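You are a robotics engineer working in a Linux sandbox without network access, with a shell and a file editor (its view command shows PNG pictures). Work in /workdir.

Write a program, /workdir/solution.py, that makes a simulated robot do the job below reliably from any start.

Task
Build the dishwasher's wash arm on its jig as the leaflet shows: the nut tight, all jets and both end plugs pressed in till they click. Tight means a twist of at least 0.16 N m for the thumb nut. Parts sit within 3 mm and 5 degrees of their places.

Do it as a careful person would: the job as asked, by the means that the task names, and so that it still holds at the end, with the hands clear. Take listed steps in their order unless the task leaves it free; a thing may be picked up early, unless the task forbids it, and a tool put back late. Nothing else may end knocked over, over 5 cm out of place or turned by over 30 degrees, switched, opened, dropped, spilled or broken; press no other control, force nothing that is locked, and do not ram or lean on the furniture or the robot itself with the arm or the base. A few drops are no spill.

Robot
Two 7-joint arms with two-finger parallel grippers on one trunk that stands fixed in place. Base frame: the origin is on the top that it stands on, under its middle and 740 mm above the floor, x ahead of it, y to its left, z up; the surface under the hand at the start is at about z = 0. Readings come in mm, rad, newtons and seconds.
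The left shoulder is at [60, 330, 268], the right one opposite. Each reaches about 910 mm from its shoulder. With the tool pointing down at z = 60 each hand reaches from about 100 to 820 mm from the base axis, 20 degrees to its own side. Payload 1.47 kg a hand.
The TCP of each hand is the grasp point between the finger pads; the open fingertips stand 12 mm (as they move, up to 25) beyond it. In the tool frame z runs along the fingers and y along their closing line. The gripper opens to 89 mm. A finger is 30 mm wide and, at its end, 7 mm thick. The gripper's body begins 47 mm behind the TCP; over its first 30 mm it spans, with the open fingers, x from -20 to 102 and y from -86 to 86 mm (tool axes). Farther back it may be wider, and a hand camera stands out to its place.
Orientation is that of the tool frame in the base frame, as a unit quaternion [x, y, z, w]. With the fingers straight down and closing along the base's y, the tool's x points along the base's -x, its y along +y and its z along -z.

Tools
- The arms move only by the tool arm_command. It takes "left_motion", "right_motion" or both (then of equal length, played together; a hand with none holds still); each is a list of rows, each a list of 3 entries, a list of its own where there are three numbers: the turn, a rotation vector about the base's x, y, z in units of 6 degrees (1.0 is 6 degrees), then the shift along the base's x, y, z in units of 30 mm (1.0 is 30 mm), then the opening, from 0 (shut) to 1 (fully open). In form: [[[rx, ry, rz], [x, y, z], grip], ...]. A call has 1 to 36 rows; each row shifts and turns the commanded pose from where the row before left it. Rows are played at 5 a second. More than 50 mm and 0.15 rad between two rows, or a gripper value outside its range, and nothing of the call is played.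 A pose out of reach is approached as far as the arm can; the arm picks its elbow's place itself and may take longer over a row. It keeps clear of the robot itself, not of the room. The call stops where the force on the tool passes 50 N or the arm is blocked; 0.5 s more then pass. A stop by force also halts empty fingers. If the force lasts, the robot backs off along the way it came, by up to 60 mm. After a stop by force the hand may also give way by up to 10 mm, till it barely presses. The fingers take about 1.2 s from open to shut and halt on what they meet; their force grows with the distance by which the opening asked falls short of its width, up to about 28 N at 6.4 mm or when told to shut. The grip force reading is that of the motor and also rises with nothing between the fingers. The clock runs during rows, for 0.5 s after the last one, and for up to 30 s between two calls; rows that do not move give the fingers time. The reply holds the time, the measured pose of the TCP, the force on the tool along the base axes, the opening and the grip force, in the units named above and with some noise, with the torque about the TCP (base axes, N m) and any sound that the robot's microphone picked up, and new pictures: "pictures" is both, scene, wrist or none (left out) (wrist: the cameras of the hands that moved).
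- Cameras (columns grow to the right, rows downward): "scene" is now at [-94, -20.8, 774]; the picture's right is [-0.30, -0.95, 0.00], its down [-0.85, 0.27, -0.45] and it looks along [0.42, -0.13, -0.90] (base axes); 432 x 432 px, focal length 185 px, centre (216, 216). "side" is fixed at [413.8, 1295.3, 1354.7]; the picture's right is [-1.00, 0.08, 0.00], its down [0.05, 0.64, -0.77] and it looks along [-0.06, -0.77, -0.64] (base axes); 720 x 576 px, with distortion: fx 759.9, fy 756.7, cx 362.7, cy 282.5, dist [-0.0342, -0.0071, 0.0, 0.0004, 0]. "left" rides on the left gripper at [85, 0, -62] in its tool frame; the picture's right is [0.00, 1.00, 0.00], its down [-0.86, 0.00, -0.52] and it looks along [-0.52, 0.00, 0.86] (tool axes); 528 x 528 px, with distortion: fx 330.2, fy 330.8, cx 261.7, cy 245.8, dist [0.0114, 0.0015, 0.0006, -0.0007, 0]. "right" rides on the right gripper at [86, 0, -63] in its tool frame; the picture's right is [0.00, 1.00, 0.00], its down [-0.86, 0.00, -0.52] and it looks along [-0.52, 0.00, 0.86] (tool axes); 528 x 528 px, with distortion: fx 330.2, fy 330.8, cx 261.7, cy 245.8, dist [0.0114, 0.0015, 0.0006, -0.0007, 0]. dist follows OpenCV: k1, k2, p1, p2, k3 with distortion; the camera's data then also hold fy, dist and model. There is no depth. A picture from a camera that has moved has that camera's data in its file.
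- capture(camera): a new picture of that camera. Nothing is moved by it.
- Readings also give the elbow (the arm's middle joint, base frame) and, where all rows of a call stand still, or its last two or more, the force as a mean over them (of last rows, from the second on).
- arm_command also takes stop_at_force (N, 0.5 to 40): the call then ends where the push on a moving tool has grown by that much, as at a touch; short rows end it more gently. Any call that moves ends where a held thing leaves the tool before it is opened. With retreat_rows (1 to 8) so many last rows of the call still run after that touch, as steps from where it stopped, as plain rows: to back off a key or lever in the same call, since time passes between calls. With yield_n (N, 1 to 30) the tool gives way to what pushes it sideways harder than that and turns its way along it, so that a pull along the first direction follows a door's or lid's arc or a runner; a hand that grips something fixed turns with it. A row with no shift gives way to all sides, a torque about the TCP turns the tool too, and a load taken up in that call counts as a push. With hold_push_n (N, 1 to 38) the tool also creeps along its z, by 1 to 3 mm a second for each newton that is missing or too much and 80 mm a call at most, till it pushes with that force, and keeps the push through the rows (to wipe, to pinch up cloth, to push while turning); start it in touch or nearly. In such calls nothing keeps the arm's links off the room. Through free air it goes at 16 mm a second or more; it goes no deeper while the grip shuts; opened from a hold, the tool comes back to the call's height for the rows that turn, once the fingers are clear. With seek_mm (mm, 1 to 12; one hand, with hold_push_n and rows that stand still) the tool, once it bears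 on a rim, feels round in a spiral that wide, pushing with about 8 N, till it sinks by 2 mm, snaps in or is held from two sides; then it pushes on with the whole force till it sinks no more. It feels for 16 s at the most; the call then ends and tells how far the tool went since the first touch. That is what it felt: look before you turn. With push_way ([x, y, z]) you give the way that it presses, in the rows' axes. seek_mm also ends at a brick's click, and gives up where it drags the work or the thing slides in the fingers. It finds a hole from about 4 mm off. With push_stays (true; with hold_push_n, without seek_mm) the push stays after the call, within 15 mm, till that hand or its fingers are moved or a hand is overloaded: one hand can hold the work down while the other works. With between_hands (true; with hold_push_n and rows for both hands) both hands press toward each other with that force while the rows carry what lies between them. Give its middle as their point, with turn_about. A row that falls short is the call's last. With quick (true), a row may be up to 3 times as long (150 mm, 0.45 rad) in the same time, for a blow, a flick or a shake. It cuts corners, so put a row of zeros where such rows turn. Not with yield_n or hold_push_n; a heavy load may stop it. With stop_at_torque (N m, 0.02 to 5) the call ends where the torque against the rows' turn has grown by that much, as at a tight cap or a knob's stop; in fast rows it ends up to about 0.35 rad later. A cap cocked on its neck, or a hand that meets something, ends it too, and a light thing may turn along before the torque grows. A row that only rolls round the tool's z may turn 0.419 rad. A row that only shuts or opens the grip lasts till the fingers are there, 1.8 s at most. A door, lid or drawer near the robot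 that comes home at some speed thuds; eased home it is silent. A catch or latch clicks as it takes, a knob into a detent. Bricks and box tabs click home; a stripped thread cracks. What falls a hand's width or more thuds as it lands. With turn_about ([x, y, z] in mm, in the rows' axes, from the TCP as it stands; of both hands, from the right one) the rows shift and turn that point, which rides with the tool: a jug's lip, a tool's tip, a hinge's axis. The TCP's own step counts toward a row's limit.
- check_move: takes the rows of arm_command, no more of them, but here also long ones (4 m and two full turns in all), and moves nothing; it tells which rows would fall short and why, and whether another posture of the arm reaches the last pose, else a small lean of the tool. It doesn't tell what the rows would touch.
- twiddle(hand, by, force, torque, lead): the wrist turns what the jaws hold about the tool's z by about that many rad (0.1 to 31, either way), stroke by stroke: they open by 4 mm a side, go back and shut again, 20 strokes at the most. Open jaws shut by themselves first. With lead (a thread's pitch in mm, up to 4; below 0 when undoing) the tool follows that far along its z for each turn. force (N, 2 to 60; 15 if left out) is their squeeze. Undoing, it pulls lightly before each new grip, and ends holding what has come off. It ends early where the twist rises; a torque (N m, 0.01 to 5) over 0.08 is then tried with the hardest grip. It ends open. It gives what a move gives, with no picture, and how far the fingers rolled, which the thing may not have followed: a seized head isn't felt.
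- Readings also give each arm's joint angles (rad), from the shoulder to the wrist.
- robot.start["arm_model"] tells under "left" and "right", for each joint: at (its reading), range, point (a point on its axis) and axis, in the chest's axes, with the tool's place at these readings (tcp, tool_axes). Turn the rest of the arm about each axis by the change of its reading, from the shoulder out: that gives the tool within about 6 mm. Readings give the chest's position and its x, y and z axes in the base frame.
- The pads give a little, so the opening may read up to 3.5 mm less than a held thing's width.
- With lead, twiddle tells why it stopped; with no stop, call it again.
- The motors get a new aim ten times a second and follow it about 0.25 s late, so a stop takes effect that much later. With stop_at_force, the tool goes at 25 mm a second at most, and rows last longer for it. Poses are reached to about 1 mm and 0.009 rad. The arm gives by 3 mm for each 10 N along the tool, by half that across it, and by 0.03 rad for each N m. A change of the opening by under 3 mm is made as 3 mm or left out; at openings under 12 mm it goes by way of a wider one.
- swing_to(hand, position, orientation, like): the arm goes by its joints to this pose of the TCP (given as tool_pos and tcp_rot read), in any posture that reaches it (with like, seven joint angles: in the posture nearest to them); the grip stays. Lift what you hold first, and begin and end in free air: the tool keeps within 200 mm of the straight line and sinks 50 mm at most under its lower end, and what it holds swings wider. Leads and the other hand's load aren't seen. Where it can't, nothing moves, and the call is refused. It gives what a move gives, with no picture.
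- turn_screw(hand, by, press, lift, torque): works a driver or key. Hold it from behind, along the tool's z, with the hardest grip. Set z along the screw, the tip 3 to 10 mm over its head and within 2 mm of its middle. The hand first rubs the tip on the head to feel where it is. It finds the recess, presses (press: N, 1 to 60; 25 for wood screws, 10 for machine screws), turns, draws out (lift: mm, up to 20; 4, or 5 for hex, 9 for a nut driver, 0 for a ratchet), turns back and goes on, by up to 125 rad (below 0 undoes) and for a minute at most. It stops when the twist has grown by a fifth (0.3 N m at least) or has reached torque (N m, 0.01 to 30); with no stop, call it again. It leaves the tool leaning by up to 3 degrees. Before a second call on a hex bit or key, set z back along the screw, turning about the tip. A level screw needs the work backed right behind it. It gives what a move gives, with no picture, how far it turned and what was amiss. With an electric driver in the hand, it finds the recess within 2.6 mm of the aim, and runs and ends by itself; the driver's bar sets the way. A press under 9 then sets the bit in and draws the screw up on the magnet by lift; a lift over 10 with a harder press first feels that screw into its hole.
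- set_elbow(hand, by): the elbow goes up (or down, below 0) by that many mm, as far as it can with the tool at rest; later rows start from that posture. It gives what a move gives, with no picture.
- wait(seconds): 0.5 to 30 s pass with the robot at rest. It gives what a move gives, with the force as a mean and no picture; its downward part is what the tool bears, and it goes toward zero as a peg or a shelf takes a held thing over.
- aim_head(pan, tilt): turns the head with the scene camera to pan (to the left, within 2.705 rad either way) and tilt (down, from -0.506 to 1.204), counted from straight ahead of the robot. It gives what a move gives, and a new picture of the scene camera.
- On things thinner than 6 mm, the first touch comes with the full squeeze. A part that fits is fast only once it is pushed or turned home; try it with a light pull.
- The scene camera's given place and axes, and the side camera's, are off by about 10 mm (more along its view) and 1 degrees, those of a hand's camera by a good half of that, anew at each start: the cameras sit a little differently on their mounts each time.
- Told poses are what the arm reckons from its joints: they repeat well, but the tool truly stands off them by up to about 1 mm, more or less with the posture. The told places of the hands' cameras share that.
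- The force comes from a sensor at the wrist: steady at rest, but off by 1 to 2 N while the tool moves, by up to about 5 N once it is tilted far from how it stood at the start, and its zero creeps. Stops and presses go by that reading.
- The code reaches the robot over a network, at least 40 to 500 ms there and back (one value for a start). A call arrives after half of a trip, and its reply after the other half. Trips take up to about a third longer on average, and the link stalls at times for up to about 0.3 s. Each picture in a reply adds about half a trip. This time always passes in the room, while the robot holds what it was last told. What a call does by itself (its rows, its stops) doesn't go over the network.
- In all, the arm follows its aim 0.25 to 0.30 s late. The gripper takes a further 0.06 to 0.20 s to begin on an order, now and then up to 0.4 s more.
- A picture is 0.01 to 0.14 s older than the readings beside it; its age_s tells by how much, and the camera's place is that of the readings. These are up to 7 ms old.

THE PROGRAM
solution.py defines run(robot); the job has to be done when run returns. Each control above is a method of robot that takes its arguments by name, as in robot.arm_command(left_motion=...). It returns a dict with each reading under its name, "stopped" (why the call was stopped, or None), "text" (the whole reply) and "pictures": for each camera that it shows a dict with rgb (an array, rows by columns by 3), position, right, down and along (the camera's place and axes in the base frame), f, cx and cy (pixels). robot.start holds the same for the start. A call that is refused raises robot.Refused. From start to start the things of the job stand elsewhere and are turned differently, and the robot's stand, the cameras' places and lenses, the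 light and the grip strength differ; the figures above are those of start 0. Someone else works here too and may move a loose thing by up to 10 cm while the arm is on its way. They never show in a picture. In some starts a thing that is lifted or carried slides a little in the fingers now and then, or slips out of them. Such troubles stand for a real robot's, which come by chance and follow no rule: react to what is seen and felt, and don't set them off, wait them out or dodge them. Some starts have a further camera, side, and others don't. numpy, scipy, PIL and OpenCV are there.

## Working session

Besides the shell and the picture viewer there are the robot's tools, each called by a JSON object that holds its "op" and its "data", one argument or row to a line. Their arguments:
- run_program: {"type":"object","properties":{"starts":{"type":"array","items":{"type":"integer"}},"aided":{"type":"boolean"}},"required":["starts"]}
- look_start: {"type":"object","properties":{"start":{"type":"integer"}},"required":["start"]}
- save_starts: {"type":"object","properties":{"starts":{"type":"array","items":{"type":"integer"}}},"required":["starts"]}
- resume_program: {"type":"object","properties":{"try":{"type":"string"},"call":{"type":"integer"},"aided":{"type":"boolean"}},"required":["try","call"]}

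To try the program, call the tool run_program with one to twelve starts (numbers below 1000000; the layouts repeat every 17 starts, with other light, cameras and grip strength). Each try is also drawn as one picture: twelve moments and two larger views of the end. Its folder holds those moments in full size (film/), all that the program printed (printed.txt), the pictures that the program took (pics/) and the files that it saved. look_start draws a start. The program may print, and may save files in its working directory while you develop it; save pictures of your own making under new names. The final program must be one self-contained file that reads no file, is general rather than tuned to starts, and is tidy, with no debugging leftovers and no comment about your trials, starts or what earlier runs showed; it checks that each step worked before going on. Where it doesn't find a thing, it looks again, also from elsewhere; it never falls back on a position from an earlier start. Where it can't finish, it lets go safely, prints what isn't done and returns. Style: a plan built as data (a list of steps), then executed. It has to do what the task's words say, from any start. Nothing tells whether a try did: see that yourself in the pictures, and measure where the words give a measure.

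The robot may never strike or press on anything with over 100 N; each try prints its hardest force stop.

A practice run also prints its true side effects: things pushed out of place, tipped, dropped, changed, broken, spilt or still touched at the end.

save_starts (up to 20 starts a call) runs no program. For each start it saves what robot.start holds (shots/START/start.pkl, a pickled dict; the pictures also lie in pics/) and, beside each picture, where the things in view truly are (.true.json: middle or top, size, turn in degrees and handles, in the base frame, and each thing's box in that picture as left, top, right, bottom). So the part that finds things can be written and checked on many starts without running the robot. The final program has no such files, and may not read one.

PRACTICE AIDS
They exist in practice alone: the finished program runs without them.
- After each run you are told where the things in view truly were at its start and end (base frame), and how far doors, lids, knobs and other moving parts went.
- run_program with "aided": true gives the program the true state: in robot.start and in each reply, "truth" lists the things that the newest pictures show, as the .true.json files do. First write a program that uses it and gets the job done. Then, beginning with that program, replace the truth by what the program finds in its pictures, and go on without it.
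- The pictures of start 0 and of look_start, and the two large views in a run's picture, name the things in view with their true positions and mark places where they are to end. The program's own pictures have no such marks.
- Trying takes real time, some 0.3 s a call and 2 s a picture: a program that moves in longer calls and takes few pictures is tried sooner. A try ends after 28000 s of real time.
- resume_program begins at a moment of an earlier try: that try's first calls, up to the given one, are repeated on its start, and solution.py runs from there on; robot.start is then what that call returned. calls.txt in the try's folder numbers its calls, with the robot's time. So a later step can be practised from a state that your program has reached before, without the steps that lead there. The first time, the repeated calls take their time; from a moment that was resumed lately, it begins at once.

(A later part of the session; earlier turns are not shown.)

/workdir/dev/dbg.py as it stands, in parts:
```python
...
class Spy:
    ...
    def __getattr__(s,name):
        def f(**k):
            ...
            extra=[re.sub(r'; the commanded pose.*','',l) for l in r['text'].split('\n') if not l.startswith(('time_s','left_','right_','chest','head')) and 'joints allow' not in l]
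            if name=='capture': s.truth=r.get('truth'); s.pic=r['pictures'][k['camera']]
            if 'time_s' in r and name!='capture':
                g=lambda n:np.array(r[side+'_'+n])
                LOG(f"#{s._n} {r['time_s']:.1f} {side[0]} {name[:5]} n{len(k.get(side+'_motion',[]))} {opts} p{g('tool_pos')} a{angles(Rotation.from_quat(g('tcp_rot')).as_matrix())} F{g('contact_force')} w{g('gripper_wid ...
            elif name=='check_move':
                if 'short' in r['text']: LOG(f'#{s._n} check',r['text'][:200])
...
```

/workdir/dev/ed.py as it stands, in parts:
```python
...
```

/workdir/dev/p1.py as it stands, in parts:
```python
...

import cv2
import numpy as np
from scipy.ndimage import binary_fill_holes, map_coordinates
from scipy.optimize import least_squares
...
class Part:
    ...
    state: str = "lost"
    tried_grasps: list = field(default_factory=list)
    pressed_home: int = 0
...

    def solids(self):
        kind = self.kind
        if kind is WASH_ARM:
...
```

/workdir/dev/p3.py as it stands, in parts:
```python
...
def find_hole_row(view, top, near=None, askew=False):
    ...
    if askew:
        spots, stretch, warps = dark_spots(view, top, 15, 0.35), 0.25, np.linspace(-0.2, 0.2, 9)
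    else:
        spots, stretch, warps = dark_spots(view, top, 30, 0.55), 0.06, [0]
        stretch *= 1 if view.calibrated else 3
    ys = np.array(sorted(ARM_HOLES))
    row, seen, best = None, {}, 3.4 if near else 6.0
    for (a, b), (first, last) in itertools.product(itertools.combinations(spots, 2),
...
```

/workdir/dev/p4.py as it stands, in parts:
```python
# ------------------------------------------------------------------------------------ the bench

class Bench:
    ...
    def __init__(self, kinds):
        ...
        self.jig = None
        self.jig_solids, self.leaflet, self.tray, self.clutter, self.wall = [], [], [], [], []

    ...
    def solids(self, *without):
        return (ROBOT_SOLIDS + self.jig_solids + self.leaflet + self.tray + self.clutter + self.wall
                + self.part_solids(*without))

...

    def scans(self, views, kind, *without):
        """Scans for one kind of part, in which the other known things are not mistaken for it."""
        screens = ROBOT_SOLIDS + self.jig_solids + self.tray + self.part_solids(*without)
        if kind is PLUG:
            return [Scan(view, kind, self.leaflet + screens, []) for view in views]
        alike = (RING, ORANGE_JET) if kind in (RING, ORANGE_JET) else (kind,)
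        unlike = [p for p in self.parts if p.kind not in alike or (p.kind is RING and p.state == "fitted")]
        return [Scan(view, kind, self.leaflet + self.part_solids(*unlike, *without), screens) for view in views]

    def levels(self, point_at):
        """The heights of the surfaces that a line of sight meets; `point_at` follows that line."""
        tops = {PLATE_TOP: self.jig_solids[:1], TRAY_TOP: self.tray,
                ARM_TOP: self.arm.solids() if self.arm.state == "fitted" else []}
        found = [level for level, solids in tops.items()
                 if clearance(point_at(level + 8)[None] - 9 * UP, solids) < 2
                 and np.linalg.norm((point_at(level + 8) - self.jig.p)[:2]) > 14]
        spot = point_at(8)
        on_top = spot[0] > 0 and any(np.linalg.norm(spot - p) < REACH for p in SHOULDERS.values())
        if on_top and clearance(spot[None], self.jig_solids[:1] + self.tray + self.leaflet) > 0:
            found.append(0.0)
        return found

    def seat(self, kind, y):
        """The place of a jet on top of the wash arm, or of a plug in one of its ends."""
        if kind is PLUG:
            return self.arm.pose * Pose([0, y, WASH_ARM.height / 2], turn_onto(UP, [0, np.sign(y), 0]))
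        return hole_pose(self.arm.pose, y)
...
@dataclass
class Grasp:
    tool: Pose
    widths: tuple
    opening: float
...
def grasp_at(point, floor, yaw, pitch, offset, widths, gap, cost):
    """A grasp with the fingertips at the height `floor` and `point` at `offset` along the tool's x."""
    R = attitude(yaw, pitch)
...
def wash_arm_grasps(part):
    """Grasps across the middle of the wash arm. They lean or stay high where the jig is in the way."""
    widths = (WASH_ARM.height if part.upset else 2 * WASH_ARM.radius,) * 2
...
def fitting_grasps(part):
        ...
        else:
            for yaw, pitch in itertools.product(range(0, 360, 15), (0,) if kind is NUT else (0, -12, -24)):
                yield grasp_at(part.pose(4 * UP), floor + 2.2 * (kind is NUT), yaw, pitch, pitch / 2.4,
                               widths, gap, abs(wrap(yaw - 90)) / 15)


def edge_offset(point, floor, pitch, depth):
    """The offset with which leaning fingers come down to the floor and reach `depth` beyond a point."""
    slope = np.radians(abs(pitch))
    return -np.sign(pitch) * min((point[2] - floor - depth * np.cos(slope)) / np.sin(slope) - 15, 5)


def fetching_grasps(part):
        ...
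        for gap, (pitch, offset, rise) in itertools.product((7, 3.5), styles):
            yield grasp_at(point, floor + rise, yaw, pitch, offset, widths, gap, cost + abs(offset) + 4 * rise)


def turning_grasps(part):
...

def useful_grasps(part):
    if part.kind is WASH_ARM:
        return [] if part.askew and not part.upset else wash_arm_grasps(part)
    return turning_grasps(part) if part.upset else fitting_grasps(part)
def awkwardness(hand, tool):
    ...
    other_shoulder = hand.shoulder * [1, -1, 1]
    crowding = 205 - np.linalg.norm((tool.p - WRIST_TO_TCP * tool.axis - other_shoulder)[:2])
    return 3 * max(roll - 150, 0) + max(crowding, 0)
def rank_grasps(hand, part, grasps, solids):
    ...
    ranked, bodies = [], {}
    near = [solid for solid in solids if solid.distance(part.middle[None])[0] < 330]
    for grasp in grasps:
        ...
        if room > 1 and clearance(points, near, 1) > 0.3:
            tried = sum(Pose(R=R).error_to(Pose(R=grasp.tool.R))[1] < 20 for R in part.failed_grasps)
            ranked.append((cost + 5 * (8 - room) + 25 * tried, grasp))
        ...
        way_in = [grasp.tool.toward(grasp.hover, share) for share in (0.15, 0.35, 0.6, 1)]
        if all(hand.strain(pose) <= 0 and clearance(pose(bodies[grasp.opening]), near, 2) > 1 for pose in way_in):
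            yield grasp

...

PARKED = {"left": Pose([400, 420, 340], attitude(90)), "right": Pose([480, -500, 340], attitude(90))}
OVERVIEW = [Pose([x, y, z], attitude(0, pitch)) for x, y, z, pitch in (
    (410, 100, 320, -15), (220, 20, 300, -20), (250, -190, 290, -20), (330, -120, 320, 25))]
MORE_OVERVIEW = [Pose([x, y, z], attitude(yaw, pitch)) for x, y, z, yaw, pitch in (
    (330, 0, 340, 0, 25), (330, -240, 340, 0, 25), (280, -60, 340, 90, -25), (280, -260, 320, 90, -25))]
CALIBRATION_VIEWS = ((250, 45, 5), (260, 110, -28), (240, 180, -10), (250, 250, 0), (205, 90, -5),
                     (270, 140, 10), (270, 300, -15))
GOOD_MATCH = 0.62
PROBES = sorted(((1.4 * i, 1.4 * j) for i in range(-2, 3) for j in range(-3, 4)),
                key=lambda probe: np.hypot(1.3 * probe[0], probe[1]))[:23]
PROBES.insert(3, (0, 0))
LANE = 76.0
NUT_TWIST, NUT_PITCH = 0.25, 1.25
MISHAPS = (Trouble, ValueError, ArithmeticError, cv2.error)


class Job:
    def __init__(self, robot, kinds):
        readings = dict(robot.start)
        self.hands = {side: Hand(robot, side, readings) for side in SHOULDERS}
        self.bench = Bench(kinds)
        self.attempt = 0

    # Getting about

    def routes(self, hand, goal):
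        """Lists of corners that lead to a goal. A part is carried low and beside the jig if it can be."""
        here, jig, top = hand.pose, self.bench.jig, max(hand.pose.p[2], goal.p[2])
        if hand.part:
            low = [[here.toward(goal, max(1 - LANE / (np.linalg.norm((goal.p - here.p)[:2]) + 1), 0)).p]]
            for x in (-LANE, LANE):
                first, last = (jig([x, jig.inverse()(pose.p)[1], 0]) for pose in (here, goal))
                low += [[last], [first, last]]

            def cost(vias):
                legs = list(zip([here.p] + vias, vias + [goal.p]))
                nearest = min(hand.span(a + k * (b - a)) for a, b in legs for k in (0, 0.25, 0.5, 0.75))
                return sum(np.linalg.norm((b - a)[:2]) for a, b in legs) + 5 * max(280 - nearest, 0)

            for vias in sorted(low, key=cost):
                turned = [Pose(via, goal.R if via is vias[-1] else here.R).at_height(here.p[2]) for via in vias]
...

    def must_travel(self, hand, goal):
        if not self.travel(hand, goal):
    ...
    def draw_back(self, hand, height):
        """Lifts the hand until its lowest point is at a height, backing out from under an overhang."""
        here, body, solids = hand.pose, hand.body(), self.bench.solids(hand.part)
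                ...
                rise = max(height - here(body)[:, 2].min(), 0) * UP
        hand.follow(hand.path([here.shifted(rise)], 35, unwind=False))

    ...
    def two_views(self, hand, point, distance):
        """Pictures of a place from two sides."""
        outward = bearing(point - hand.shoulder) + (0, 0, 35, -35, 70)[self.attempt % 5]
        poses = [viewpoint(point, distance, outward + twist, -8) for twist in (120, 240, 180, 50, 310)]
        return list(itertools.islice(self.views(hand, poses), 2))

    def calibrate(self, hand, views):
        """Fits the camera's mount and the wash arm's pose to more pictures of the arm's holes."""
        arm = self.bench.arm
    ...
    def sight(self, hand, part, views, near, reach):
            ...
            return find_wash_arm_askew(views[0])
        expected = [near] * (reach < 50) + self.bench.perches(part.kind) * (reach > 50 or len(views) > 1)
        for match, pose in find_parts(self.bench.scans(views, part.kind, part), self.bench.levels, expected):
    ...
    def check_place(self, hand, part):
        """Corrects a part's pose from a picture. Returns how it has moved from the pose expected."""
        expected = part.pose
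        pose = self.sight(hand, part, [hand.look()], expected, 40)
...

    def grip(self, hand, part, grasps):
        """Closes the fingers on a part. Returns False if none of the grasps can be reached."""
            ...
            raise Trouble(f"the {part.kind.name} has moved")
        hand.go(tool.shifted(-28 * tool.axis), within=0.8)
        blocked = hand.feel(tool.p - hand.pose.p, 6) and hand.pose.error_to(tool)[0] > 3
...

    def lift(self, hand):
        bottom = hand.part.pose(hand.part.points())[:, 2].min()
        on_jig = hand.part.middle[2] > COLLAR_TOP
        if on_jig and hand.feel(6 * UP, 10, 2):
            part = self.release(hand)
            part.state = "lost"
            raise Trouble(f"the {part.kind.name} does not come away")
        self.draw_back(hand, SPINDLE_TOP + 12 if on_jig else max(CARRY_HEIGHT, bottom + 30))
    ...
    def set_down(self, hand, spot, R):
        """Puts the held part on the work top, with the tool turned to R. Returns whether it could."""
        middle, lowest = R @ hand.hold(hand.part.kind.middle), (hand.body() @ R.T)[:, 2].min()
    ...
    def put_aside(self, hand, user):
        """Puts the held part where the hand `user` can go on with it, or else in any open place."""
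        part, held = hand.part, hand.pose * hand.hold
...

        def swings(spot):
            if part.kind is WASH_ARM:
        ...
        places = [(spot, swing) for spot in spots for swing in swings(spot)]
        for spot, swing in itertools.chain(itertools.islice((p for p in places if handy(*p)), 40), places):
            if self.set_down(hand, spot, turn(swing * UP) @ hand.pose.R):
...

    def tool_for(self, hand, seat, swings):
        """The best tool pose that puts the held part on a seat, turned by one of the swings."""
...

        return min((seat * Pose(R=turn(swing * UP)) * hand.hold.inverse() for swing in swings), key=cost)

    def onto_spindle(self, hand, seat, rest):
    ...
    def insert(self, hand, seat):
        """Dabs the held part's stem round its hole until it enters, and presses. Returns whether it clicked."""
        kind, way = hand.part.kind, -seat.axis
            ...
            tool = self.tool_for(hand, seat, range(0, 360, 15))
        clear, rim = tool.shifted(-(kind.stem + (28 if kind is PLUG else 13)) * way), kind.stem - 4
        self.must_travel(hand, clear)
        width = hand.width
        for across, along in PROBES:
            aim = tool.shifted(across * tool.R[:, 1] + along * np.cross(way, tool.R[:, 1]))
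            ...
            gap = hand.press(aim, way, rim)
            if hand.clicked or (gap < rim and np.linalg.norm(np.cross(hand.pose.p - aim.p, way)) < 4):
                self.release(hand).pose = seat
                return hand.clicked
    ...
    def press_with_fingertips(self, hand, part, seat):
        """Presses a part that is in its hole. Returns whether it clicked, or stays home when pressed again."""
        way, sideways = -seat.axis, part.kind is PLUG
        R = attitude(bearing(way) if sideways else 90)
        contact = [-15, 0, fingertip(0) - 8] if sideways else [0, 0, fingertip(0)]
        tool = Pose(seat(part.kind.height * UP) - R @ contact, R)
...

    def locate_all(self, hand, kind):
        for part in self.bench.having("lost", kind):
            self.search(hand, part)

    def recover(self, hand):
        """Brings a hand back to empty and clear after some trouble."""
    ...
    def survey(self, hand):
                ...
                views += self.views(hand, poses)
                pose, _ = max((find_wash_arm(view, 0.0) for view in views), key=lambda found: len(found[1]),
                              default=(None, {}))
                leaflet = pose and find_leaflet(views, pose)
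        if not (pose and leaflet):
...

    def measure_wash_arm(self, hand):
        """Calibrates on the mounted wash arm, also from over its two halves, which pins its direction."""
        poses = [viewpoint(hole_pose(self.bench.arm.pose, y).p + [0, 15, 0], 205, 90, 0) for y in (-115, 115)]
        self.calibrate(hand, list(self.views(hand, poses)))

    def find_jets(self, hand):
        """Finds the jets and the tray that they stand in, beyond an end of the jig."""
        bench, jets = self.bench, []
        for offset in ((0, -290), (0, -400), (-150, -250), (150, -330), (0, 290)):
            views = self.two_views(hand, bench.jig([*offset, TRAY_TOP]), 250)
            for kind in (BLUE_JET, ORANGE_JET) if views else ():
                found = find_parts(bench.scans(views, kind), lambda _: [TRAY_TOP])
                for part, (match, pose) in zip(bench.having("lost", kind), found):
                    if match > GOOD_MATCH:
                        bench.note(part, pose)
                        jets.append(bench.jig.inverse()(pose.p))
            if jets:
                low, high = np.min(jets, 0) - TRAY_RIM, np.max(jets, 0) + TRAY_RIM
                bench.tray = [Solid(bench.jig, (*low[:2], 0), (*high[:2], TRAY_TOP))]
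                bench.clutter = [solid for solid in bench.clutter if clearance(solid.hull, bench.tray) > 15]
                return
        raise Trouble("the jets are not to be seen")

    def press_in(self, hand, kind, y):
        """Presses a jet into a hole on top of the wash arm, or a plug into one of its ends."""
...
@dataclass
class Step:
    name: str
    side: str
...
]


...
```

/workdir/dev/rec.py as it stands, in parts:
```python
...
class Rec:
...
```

```bash
cd /workdir && python3 - <<'E'
exec(open('/workdir/dev/ed.py').read())
P='p4'
sub(P,'failed_grasps','tried_grasps',3)
sub(P,'''        self.jig_solids, self.leaflet, self.tray, self.clutter, self.wall = [], [], [], [], []''','''        self.jig_solids, self.leaflet, self.tray, self.clutter, self.wall = [], [], [], [], []''')
sub(P,'''        return (ROBOT_SOLIDS + self.jig_solids + self.leaflet + self.tray + self.clutter + self.wall
                + self.part_solids(*without))''','''        """All obstacles that stand on the work top, but for some parts."""
        fixed = ROBOT_SOLIDS + self.jig_solids + self.leaflet + self.tray + self.clutter + self.wall
        return fixed + self.part_solids(*without)''')
between(P,'''    def scans(self''','''    def seat(self''','''    def scans(self, views, kind, *without):
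        """Scans for one kind of part, in which the other known things are not mistaken for it."""
        screens = ROBOT_SOLIDS + self.jig_solids + self.tray + self.part_solids(*without)
        if kind is PLUG:
            return [Scan(view, kind, self.leaflet + screens, []) for view in views]
        alike = (RING, ORANGE_JET) if kind in (RING, ORANGE_JET) else (kind,)
        unlike = [part for part in self.parts if part.kind not in alike]
        ignored = self.leaflet + self.part_solids(*unlike, *self.having("fitted", RING), *without)
        return [Scan(view, kind, ignored, screens) for view in views]

    def levels(self, point_at):
        """The heights of the surfaces that a line of sight meets; `point_at` follows that line."""
        tops = {PLATE_TOP: self.jig_solids[:1], TRAY_TOP: self.tray,
                ARM_TOP: self.arm.solids() if self.arm.state == "fitted" else []}
        found = [level for level, solids in tops.items()
                 if clearance(point_at(level + 8)[None] - 9 * UP, solids) < 2
                 and level_distance(point_at(level + 8), self.jig.p) > 14]
        spot = point_at(8)
        in_reach = spot[0] > 0 and any(np.linalg.norm(spot - p) < REACH for p in SHOULDERS.values())
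        if in_reach and clearance(spot[None], self.jig_solids[:1] + self.tray + self.leaflet) > 0:
            found.append(0.0)
        return found

''')
between(P,'''            return self.arm.pose * Pose([0, y, WASH_ARM.height / 2]''','# -----------------------------------------------------------------------------','''            outward = turn_onto(UP, [0, np.sign(y), 0])
            return self.arm.pose * Pose([0, y, WASH_ARM.height / 2], outward)
        return hole_pose(self.arm.pose, y)

    def perches(self, kind):
        """The poses in which a part may be on the spindle or in an end of the wash arm."""
        mounted = self.arm.state == "fitted"
        if kind is PLUG and mounted:
            return [self.seat(kind, end * (ARM_END + gap)) for end in (-1, 1) for gap in (0, 7)]
        levels = {NUT: (NUT_SEAT, SPINDLE_TOP - 3.5),
                  RING: (ARM_TOP if mounted else COLLAR_TOP, SPINDLE_SHOULDER, SPINDLE_TOP)}
        return [self.jig.shifted(level * UP) for level in levels.get(kind, ())]

    def note(self, part, pose):
        part.pose, part.state = pose, "loose"
        self.clutter = [solid for solid in self.clutter if part.distance_to(solid) > 0]

    def note_clutter(self, views):
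        """Takes dark things that do not belong to the job as obstacles."""
        grid = level_grid(self.jig.p + [0, 200, 25], 500, 10.0)
        dark, seen = np.zeros((2, *grid.shape[:2]))
        for scan in self.scans(views, PLUG):
            pixels = scan.view.project(grid.reshape(-1, 3))
            shown = scan.view.shows(pixels, scan.blind).reshape(seen.shape)
            dark += shown & map_coordinates(scan.mask, pixels.T[::-1], order=0).reshape(seen.shape)
            seen += shown
        for _, _, cells in blobs(dark > 0.7 * np.maximum(seen, 1), 12):
            (x, y), radius = cv2.minEnclosingCircle(np.float32(grid[cells][:, :2]))
            solid = post(Pose([x, y, 0]), radius + 5, 0, 65)
            if radius < 110 and all(part.distance_to(solid) > 15 for part in self.having("loose")):
                self.clutter.append(solid)

    def note_tray(self, jets):
        """Takes the place round some jets as their tray."""
        places = self.jig.inverse()([jet.pose.p for jet in jets])[:, :2]
        low, high = places.min(0) - TRAY_RIM, places.max(0) + TRAY_RIM
        self.tray = [Solid(self.jig, (*low, 0), (*high, TRAY_TOP))]
        self.clutter = [solid for solid in self.clutter if clearance(solid.hull, self.tray) > 15]

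    def free_spots(self, hand):
        """Open places on the work top for what a hand holds, those near and easy to reach first."""
        if hand.part.kind is WASH_ARM:
            return [self.jig([x, y, 0])
                    for y in (0, 50, -40, 120, 200) for x in (-115, -140, -170, -100)]
        solids, rated = self.solids(hand.part) + self.assembly(), []
        for x, y in itertools.product(range(-220, 61, 20), range(-160, 381, 20)):
            spot = self.jig([x, y, 0])
            room, span = clearance(spot + [[0, 0, 5], [0, 0, 45]], solids, 70), hand.span(spot)
            if room > 35 and 230 < span < REACH:
                cost = np.linalg.norm(spot - hand.pose.p) - 8 * room + 5 * max(320 - span, 0)
                rated.append((cost, spot))
        return [spot for _, spot in sorted(rated, key=lambda pair: pair[0])]


''')
sub('p1','''    def solids(self):
        kind = self.kind''','''    def distance_to(self, solid):
        return solid.distance(self.middle[None])[0]

    def solids(self):
        kind = self.kind''')
sub(P,'''class Grasp:
''','''class Grasp:
    """A tool pose, the least and greatest width that the fingers may meet, and their opening."""
''')
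sub(P,'''"""A grasp with the fingertips at the height `floor` and `point` at `offset` along the tool's x."""''','''"""A grasp with the fingertips down at `floor`, and `point` at `offset` along the tool's x."""''')
sub(P,'''"""Grasps across the middle of the wash arm. They lean or stay high where the jig is in the way."""''','''"""Grasps across the wash arm's middle. They lean or stay high where the jig is in the way."""''')
sub(P,'''            for yaw, pitch in itertools.product(range(0, 360, 15), (0,) if kind is NUT else (0, -12, -24)):
                yield grasp_at(part.pose(4 * UP), floor + 2.2 * (kind is NUT), yaw, pitch, pitch / 2.4,
                               widths, gap, abs(wrap(yaw - 90)) / 15)
''','''            rise, pitches = (2.2, (0,)) if kind is NUT else (0, (0, -12, -24))
            for yaw, pitch in itertools.product(range(0, 360, 15), pitches):
                yield grasp_at(part.pose(4 * UP), floor + rise, yaw, pitch, pitch / 2.4,
                               widths, gap, abs(wrap(yaw - 90)) / 15)
''')
sub(P,'''    """The offset with which leaning fingers come down to the floor and reach `depth` beyond a point."""
    slope = np.radians(abs(pitch))
    return -np.sign(pitch) * min((point[2] - floor - depth * np.cos(slope)) / np.sin(slope) - 15, 5)
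''','''    """The offset with which leaning fingers come down to the floor and `depth` beyond a point."""
    slope = np.radians(abs(pitch))
    from_edge = (point[2] - floor - depth * np.cos(slope)) / np.sin(slope)
    return -np.sign(pitch) * min(from_edge - 15, 5)
''')
sub(P,'''            yield grasp_at(point, floor + rise, yaw, pitch, offset, widths, gap, cost + abs(offset) + 4 * rise)
''','''            yield grasp_at(point, floor + rise, yaw, pitch, offset, widths, gap,
                           cost + abs(offset) + 4 * rise)
''')
sub(P,'''def useful_grasps(part):
''','''def useful_grasps(part):
    """The grasps from which a part can be fitted, or else righted."""
''')
sub(P,'np.linalg.norm((tool.p - WRIST_TO_TCP * tool.axis - other_shoulder)[:2])','level_distance(tool.p - WRIST_TO_TCP * tool.axis, other_shoulder)')
sub(P,'solid.distance(part.middle[None])[0] < 330','part.distance_to(solid) < 330')
sub(P,'''            tried = sum(Pose(R=R).error_to(Pose(R=grasp.tool.R))[1] < 20 for R in part.tried_grasps)''','''            tried = sum(tool.error_to(grasp.tool)[1] < 20 for tool in part.tried_grasps)''')
sub(P,'part.tried_grasps.append(grasp.tool.R)','part.tried_grasps.append(grasp.tool)')
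sub(P,'''        if all(hand.strain(pose) <= 0 and clearance(pose(bodies[grasp.opening]), near, 2) > 1 for pose in way_in):
''','''        body = bodies[grasp.opening]
        if all(hand.strain(pose) <= 0 and clearance(pose(body), near, 2) > 1 for pose in way_in):
''')
between(P,'PARKED = {','    def must_travel','''PARKED = {"left": Pose([400, 420, 340], attitude(90)),
          "right": Pose([480, -500, 340], attitude(90))}
OVERVIEW = [Pose([x, y, z], attitude(0, pitch)) for x, y, z, pitch in (
    (410, 100, 320, -15), (220, 20, 300, -20), (250, -190, 290, -20), (330, -120, 320, 25))]
MORE_OVERVIEW = [Pose([x, y, z], attitude(yaw, pitch)) for x, y, z, yaw, pitch in (
    (330, 0, 340, 0, 25), (330, -240, 340, 0, 25), (280, -60, 340, 90, -25),
    (280, -260, 320, 90, -25))]
# Views as distance, yaw and pitch. A search counts the yaw from the line of the arm.
CALIBRATION_VIEWS = ((250, 45, 5), (260, 110, -28), (240, 180, -10), (250, 250, 0), (205, 90, -5),
                     (270, 140, 10), (270, 300, -15))
SEARCH_VIEWS = ((300, 120, -18), (300, 240, -18), (260, 180, 5), (260, 50, 5), (260, 310, 5),
                (300, 120, 10), (300, 240, 10))
GOOD_MATCH = 0.62
# The offsets at which a stem is tried round its hole: the nearest first, and the middle twice.
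PROBES = sorted(((1.4 * i, 1.4 * j) for i in range(-2, 3) for j in range(-3, 4)),
                key=lambda probe: np.hypot(1.3 * probe[0], probe[1]))[:23]
PROBES.insert(3, (0, 0))
LANE = 76.0
NUT_TWIST, NUT_PITCH = 0.25, 1.25
MISHAPS = (Trouble, ValueError, LookupError, ArithmeticError, cv2.error)


class Job:
    """The two hands at the bench, and everything that they can do there."""

    def __init__(self, robot, kinds):
        readings = dict(robot.start)
        self.hands = {side: Hand(robot, side, readings) for side in SHOULDERS}
        self.bench = Bench(kinds)
        self.attempt = 0

    # Getting about

    def low_routes(self, hand, goal):
        """Lists of stations that carry a part low, along a lane beside the jig, to a goal."""
        here, jig, top = hand.pose, self.bench.jig, max(hand.pose.p[2], goal.p[2])
        ways = [[here.toward(goal, max(1 - LANE / (level_distance(goal.p, here.p) + 1), 0)).p]]
        for x in (-LANE, LANE):
            first, last = (jig([x, jig.inverse()(pose.p)[1], 0]) for pose in (here, goal))
            ways += [[last], [first, last]]

        def cost(vias):
            legs = list(zip([here.p] + vias, vias + [goal.p]))
            nearest = min(hand.span(a + k * (b - a)) for a, b in legs for k in (0, 0.25, 0.5, 0.75))
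            return sum(level_distance(a, b) for a, b in legs) + 5 * max(280 - nearest, 0)

        for *vias, last in sorted(ways, key=cost):
            low = [Pose(via, here.R) for via in vias] + [Pose(last, goal.R)]
            yield ([pose.at_height(here.p[2]) for pose in low]
                   + [low[-1].at_height(top), goal.at_height(top), goal])

    def routes(self, hand, goal):
        """Lists of stations that lead to a goal, the lower and straighter ones first."""
        here, jig = hand.pose, self.bench.jig
        if hand.part:
            yield from self.low_routes(hand, goal)
        for level in (0, max(here.p[2], goal.p[2]), 150, 220, 340):
            start, end = (pose.at_height(max(level, pose.p[2])) for pose in (here, goal))
            upright = [Pose(pose.p, attitude(angles(pose.R)[0])) for pose in (start, end)]
            yield [start, end, goal]
            if min(start.axis @ -UP, end.axis @ -UP) < 0.95:
                yield [start, *upright, end, goal]
            if jig:
                over_jig = [Pose([jig.p[0], *pose.p[1:]], pose.R) for pose in upright]
                yield [start, *over_jig, end, goal]
            nearest = min(hand.path([start, end]), key=lambda pose: hand.span(pose.p))
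            outward = heading(bearing(nearest.p - hand.shoulder))
            yield [start, nearest.shifted(max(400 - hand.span(nearest.p), 0) * outward), end, goal]

    def route(self, hand, goal):
        """The poses along a free way to a goal, or None.

        Only what is close at the ends of the way may be passed closely.
        """
        solids, body = self.bench.solids(hand.part) + [WORK_TOP], hand.body()

        def arm_room(pose):
            return clearance(hand.forearm(pose), self.bench.leaflet, 67)

        if (hand.span(goal.p) > REACH or hand.strain(goal) > 0 or arm_room(goal) < 56
                or clearance(goal(body), solids, 1) < 1):
            return None
        ends = np.concatenate([hand.pose(body), goal(body)])
        gaps = [(solid, clearance(ends, [solid], 12)) for solid in solids]
        margins = [([solid], gap - 1) for solid, gap in gaps if gap < 12]
        margins.append(([solid for solid, gap in gaps if gap >= 12], 9))
        arm_margin = min(arm_room(hand.pose), arm_room(goal)) - 1
        most_strain = max(hand.strain(hand.pose), 0) + 1

        def is_free(pose):
            points = pose(body)
            return (hand.strain(pose) < most_strain and arm_room(pose) >= arm_margin
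                    and all(clearance(points, group, room) >= room for group, room in margins))

        free = (hand.path(stations, 35 if hand.part else 45) for stations in self.routes(hand, goal)
                if all(map(is_free, hand.path(stations, 20))))
        return next(filter(hand.can_follow, free), None)

    def travel(self, hand, goal):
        """Goes to a goal if there is a way, minding the elbow as it goes. Returns whether it did."""
        poses = self.route(hand, goal)
        if not poses:
            return False
        while poses:
            folded = [k for k, pose in enumerate(poses) if hand.strain(pose) > -70]
            count = max(folded[0], 4) if folded else len(poses)
            hand.follow(poses[:count])
            poses = poses[count:]
            room = clearance(hand.pose(hand.body()), self.bench.solids(hand.part), 30)
            if hand.elbow_out > 90 or room >= 30:
                hand.straighten()
        hand.go(goal)
        return True

''')
sub(P,'"""Goes to a goal if there is a way, minding the elbow as it goes. Returns whether it did."""','"""Goes to a goal if there is a way, minding the elbow. Returns whether it did."""')
between(P,'''        """Lifts the hand until its lowest''','''        hand.follow(hand.path([here.shifted(rise)]''','''        """Lifts the hand's lowest point to a height, first backing out from under an overhang."""
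        here, body, solids = hand.pose, hand.body(), self.bench.solids(hand.part)
        rise = max(height - here(body)[:, 2].min(), 0) * UP
        room = min(clearance(here.shifted(k * rise)(body), solids, 2) for k in (0.4, 0.7, 1))
        if room < 1 and rise[2] > 1 and here.axis[2] > -0.95:
            here = here.shifted(-55 * here.axis)
            hand.go(here)
            rise = max(height - here(body)[:, 2].min(), 0) * UP
''')
sub(P,'''        """Pictures of a place from two sides."""''','''        """Pictures of a place from two sides, which differ from one attempt to the next."""''')
sub(P,'''        poses = [viewpoint(point, distance, outward + twist, -8) for twist in (120, 240, 180, 50, 310)]
''','''        poses = [viewpoint(point, distance, outward + yaw, -8) for yaw in (120, 240, 180, 50, 310)]
''')
sub(P,'''        """Fits the camera's mount and the wash arm's pose to more pictures of the arm's holes."""''','''        """Fits the camera's mount and the wash arm's pose to the holes in these and more views."""''')
between(P,'''        expected = [near] * (reach < 50)''','''        expected = part.pose''','''        expected = [near] if reach < 50 else []
        if reach > 50 or len(views) > 1:
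            expected += self.bench.perches(part.kind)
        scans = self.bench.scans(views, part.kind, part)
        for match, pose in find_parts(scans, self.bench.levels, expected):
            if match > GOOD_MATCH and np.linalg.norm(pose.p - near.p) < reach:
                return pose
        return None

    def search(self, hand, part):
        """Looks for a lost part, first where it was last and then all over the work top."""
        last = part.pose or self.bench.jig.shifted([0, 200, 0])
        places = [self.bench.jig([x, y, 0]) for x in (-170, 40) for y in (-300, -90, 120, 330)]
        places.sort(key=lambda place: np.linalg.norm(place - last.p))
        places.insert(0, last.at_height(0).p)
        poses = []
        for p, v in sorted(np.ndindex(len(places), len(SEARCH_VIEWS)), key=sum):
            distance, yaw, pitch = SEARCH_VIEWS[v]
            outward = bearing(places[p] - hand.shoulder)
            poses.append(viewpoint(places[p], distance, outward + yaw, pitch))
        for view in self.views(hand, poses):
            pose = self.sight(hand, part, [view], last, np.inf)
            if pose and part.kind is not WASH_ARM:
                closer = self.two_views(hand, pose(part.kind.middle), 220)
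                pose = self.sight(hand, part, closer or [view], pose, 40)
            if pose:
                self.bench.note(part, pose)
                return
        raise DeadEnd(f"a {part.kind.name} is nowhere to be seen")

    def locate_all(self, hand, kind):
        for part in self.bench.having("lost", kind):
            self.search(hand, part)

    def check_place(self, hand, part):
        """Corrects a part's pose from a picture. Returns its motion from the pose expected."""
''')
sub(P,'''    def locate_all(self, hand, kind):
        for part in self.bench.having("lost", kind):
            self.search(hand, part)

    def recover''','''    def recover''')
between(P,'''    def grip(self''','''        hand.go(tool.shifted(-28''','''    def choose_grasp(self, hand, part, grasps):
        """The best of the grasps that the hand has a way to, or None."""
        refused = []
        for grasp in rank_grasps(hand, part, grasps, self.bench.solids(part)):
            if len(refused) < 25 and all(grasp.tool.error_to(other)[1] > 10 for other in refused):
                hand.opening = grasp.opening
                poses = self.route(hand, grasp.hover)
                if poses and hand.can_follow(poses + [grasp.tool]):
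                    return grasp
                refused.append(grasp.tool)
        return None

    def grip(self, hand, part, grasps):
        """Closes the fingers on a part. Returns False if none of the grasps can be reached."""
        grasp = self.choose_grasp(hand, part, grasps)
        if grasp is None:
            return False
        part.tried_grasps.append(grasp.tool)
        self.must_travel(hand, grasp.hover)
        tool = grasp.tool if part.askew else self.check_place(hand, part) * grasp.tool
        distance, swing = tool.error_to(grasp.tool)
        grasp.tool, change = tool, max(distance / 5, swing / 7)
        has_room = change <= 1 or any(rank_grasps(hand, part, [grasp], self.bench.solids(part)))
        if change > 3 or not has_room:
            raise Trouble(f"the {part.kind.name} has moved")
''')
sub(P,'''    def lift(self, hand):
''','''    def lift(self, hand):
        """Raises the held part for carrying. One that is on the jig is first tried lightly."""
''')
sub(P,'''            part = self.release(hand)
            part.state = "lost"
            raise Trouble(f"the {part.kind.name} does not come away")''','''            part = self.release(hand)
            part.state = "lost"
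            raise Trouble(f"the {part.kind.name} does not come away")''')
sub(P,'"""Puts the held part on the work top, with the tool turned to R. Returns whether it could."""','"""Puts the held part on the work top with the tool at R. Returns whether it could."""')
between(P,'''        """Puts the held part where the hand `user`''','''        def swings''','''        """Puts the held part where the hand `user` can go on with it, or else in an open place."""
        part, held = hand.part, hand.pose * hand.hold
        solids = self.bench.solids(part) + self.bench.assembly()
        spots = [s for s in self.bench.free_spots(hand) if level_distance(s, part.middle) > 30]

''')
between(P,'''        for spot, swing in itertools.chain(itertools.islice((p''','''    def tool_for''','''        handy_places = itertools.islice((place for place in places if handy(*place)), 40)
        for spot, swing in itertools.chain(handy_places, places):
            if self.set_down(hand, spot, turn(swing * UP) @ hand.pose.R):
                return
        raise Trouble(f"there is no place to put the {part.kind.name}")

    def move_aside(self, hand, part, user):
        """Takes a part to a better place. Returns False if it cannot be reached."""
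        grasps = wash_arm_grasps(part) if part.kind is WASH_ARM else fetching_grasps(part)
        if not self.grip(hand, part, grasps):
            return False
        self.lift(hand)
        self.put_aside(hand, user)
        return True

    def turn_over(self, hand):
        """Gives the held part a quarter turn and puts it down; the wash arm tips the rest itself."""
        self.lift(hand)
        self.draw_back(hand, 70)
        R, face = attitude(angles(hand.pose.R)[0], TURN_TO), hand.pose.R @ hand.hold.axis
        if hand.part.kind is WASH_ARM:
            R = turn_onto(face, unit(face + 1.2 * UP)) @ hand.pose.R
        places = itertools.product(self.bench.free_spots(hand)[:60], (0, 45, -45, 90, -90, 180))
        if not any(self.set_down(hand, spot, turn(swing * UP) @ R) for spot, swing in places):
            raise Trouble(f"there is no room to turn the {hand.part.kind.name} over")

    def take(self, hand, kind):
        """Picks up a part of one kind, ready for fitting; it rights or frees it first if need be."""
        def urgency(part):
            distance = np.linalg.norm(part.pose.p - self.bench.jig.p)
            return not part.upset, round(part.pose.p[2] / 5), distance

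        for _ in range(8):
            self.locate_all(hand, kind)
            parts = sorted(self.bench.having("loose", kind), key=urgency)
            for part in parts:
                if self.grip(hand, part, useful_grasps(part)):
                    if not part.upset:
                        self.lift(hand)
                        return
                    self.turn_over(hand)
                    break
                if (part.upset or part is parts[-1]) and self.move_aside(hand, part, hand):
                    break
            else:
                self.free_up(hand, parts[0])
        raise Trouble(f"no {kind.name} could be picked up")

    def free_up(self, hand, part):
        """Moves a neighbour out of a part's way, or has the other hand bring the part."""
        for neighbour in self.bench.having("loose"):
            is_near = 0 < np.linalg.norm(neighbour.middle - part.middle) < 45
            if is_near and self.move_aside(hand, neighbour, hand):
                return
        helper = self.other(hand)
        self.park(hand)
        if not helper.mount.any():
            self.calibrate(helper, [])
        brought = self.move_aside(helper, part, hand)
        self.park(helper)
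        if not brought:
            part.state = "lost"
            raise Trouble(f"the {part.kind.name} is out of reach")

''')
sub(P,'"""Gives the held part a quarter turn and puts it down; the wash arm tips the rest itself."""','"""Gives the held part a quarter turn and puts it down. The wash arm is only tipped."""')
sub(P,'"""Picks up a part of one kind, ready for fitting; it rights or frees it first if need be."""','"""Picks up a part of one kind for fitting, having righted or freed it if need be."""')
sub(P,'''        return min((seat * Pose(R=turn(swing * UP)) * hand.hold.inverse() for swing in swings), key=cost)
''','''        tools = [seat * Pose(R=turn(swing * UP)) * hand.hold.inverse() for swing in swings]
        return min(tools, key=cost)
''')
sub(P,'''"""Dabs the held part's stem round its hole until it enters, and presses. Returns whether it clicked."""''','''"""Dabs the held part's stem round its hole until it enters, presses it in and lets go.

        Returns whether it clicked.
        """''')
sub(P,'''        clear, rim = tool.shifted(-(kind.stem + (28 if kind is PLUG else 13)) * way), kind.stem - 4
        self.must_travel(hand, clear)
        width = hand.width
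''','''        clear = tool.shifted(-(kind.stem + (28 if kind is PLUG else 13)) * way)
        self.must_travel(hand, clear)
        width, rim = hand.width, kind.stem - 4
''')
sub(P,'''            if hand.clicked or (gap < rim and np.linalg.norm(np.cross(hand.pose.p - aim.p, way)) < 4):
''','''            stray = np.linalg.norm(np.cross(hand.pose.p - aim.p, way))
            if hand.clicked or (gap < rim and stray < 4):
''')
sub(P,'"""Presses a part that is in its hole. Returns whether it clicked, or stays home when pressed again."""','''"""Presses a part that is in its hole.

        Returns whether it clicked, or has stood firm in its seat under several full presses.
        """''')
sub(P,'''                pose, _ = max((find_wash_arm(view, 0.0) for view in views), key=lambda found: len(found[1]),
                              default=(None, {}))
''','''                finds = [find_wash_arm(view, 0.0) for view in views]
                pose, _ = max(finds, key=lambda find: len(find[1]), default=(None, {}))
''')
between(P,'''    def measure_wash_arm''','''    def press_in''','''    def measure_wash_arm(self, hand):
        """Calibrates on the mounted wash arm; views over its two halves pin down its direction."""
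        aims = [hole_pose(self.bench.arm.pose, y).p + [0, 15, 0] for y in (-115, 115)]
        self.calibrate(hand, list(self.views(hand, [viewpoint(aim, 205, 90, 0) for aim in aims])))

    def find_jets(self, hand):
        """Finds the jets and the tray that they stand in, beyond an end of the jig."""
        bench, jets = self.bench, []
        for offset in ((0, -290), (0, -400), (-150, -250), (150, -330), (0, 290)):
            views = self.two_views(hand, bench.jig([*offset, TRAY_TOP]), 250)
            for kind in JETS if views else ():
                found = find_parts(bench.scans(views, kind), lambda _: [TRAY_TOP])
                for part, (match, pose) in zip(bench.having("lost", kind), found):
                    if match > GOOD_MATCH:
                        bench.note(part, pose)
                        jets.append(part)
            if jets:
                bench.note_tray(jets)
                return
        raise Trouble("the jets are not to be seen")

''')
sub(P,'''class Step:
''','''class Step:
    """An action of the job for one hand. The details of a fitting begin with the kind of part."""
''')
sub(P,'''    *(Step(f"blue jet at {y} mm", "right", Job.press_in, (BLUE_JET, y)) for y in (112, 77, 42, -42, -77, -112)),
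    *(Step(f"orange jet at {y} mm", "right", Job.press_in, (ORANGE_JET, y)) for y in (152, -152)),
    *(Step(f"end plug at {y:.0f} mm", "right", Job.press_in, (PLUG, y)) for y in (ARM_END, -ARM_END)),
''','''    *(Step(f"blue jet at {y} mm", "right", Job.press_in, (BLUE_JET, y))
      for y in (112, 77, 42, -42, -77, -112)),
    *(Step(f"orange jet at {y} mm", "right", Job.press_in, (ORANGE_JET, y))
      for y in (152, -152)),
    *(Step(f"end plug at {y:.0f} mm", "right", Job.press_in, (PLUG, y))
      for y in (ARM_END, -ARM_END)),
''')
sub(P,'''    print("Not done: " + ", ".join(step.name for step in left_over) if left_over else "The wash arm is built.")''','''    if left_over:
        print("Not done: " + ", ".join(step.name for step in left_over))
    else:
        print("The wash arm is built.")''')
E
for f in dev/p4.py; do awk -v f=$f 'length>100{print f":"NR":"length": "$0}' $f; done; ./mk.sh final
```

```text
2005 solution.py
```

```bash
cd /workdir && python3 - <<'E'
exec(open('/workdir/dev/ed.py').read())
sub('p3','''        spots, stretch, warps = dark_spots(view, top, 15, 0.35), 0.25, np.linspace(-0.2, 0.2, 9)
    else:
        spots, stretch, warps = dark_spots(view, top, 30, 0.55), 0.06, [0]
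        stretch *= 1 if view.calibrated else 3
    ys = np.array(sorted(ARM_HOLES))
''','''        spots, stretch = dark_spots(view, top, 15, 0.35), 0.25
    else:
        spots, stretch = dark_spots(view, top, 30, 0.55), 0.06 if view.calibrated else 0.18
    ys, warps = np.array(sorted(ARM_HOLES)), np.linspace(-0.2, 0.2, 9) if askew else [0]
''')
sub('rec',"s.calls.append((name,k,pickle.loads(pickle.dumps(dict(r))))); return r","s.calls.append((name,k,pickle.loads(pickle.dumps({a:b for a,b in r.items() if a not in('pictures','truth')})))); return r")
sub('rec',"pickle.dump((dict(robot.start),rec.calls)","pickle.dump((dict(robot.start,pictures={'scene':{'rgb':robot.start['pictures']['scene']['rgb'].sum()}}),rec.calls)")
sub('replay',"src=''.join(open(f'/workdir/dev/{f}.py').read() for f in ('p1','p2','p3','p4','dbg','inj','rec'))",
 "import cv2\nD=os.environ.get('CODE','dev'); RUN=os.environ.get('RUN','028')\nsrc=''.join(open(f'/workdir/{D if f[0]==\"p\" else \"dev\"}/{f}.py').read() for f in ('p1','p2','p3','p4','dbg','inj','rec'))")
sub('replay',"            return r\n","""            s.ok+=1
            if name=='capture':
                p=pickle.load(open(f'{s.dir}/v{s.ok:03d}.pkl','rb')); p['rgb']=cv2.imdecode(p['rgb'],1); r=dict(r,pictures={k['camera']:p})
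            return r
""")
sub('replay',"s.n=0; s.worst=0","s.n=0; s.worst=0; s.ok=0")
sub('replay',"f'027_start{st}'","f'{RUN}_start{st}'")
sub('replay',"    g={'__name__'","    fake.dir=f'/workdir/runs/{d}'\n    g={'__name__'")
sub('inj','SEED=3','SEED=5')
E
./mk.sh dev/inj.py dev/rec.py
```

```text
2120 solution.py
```

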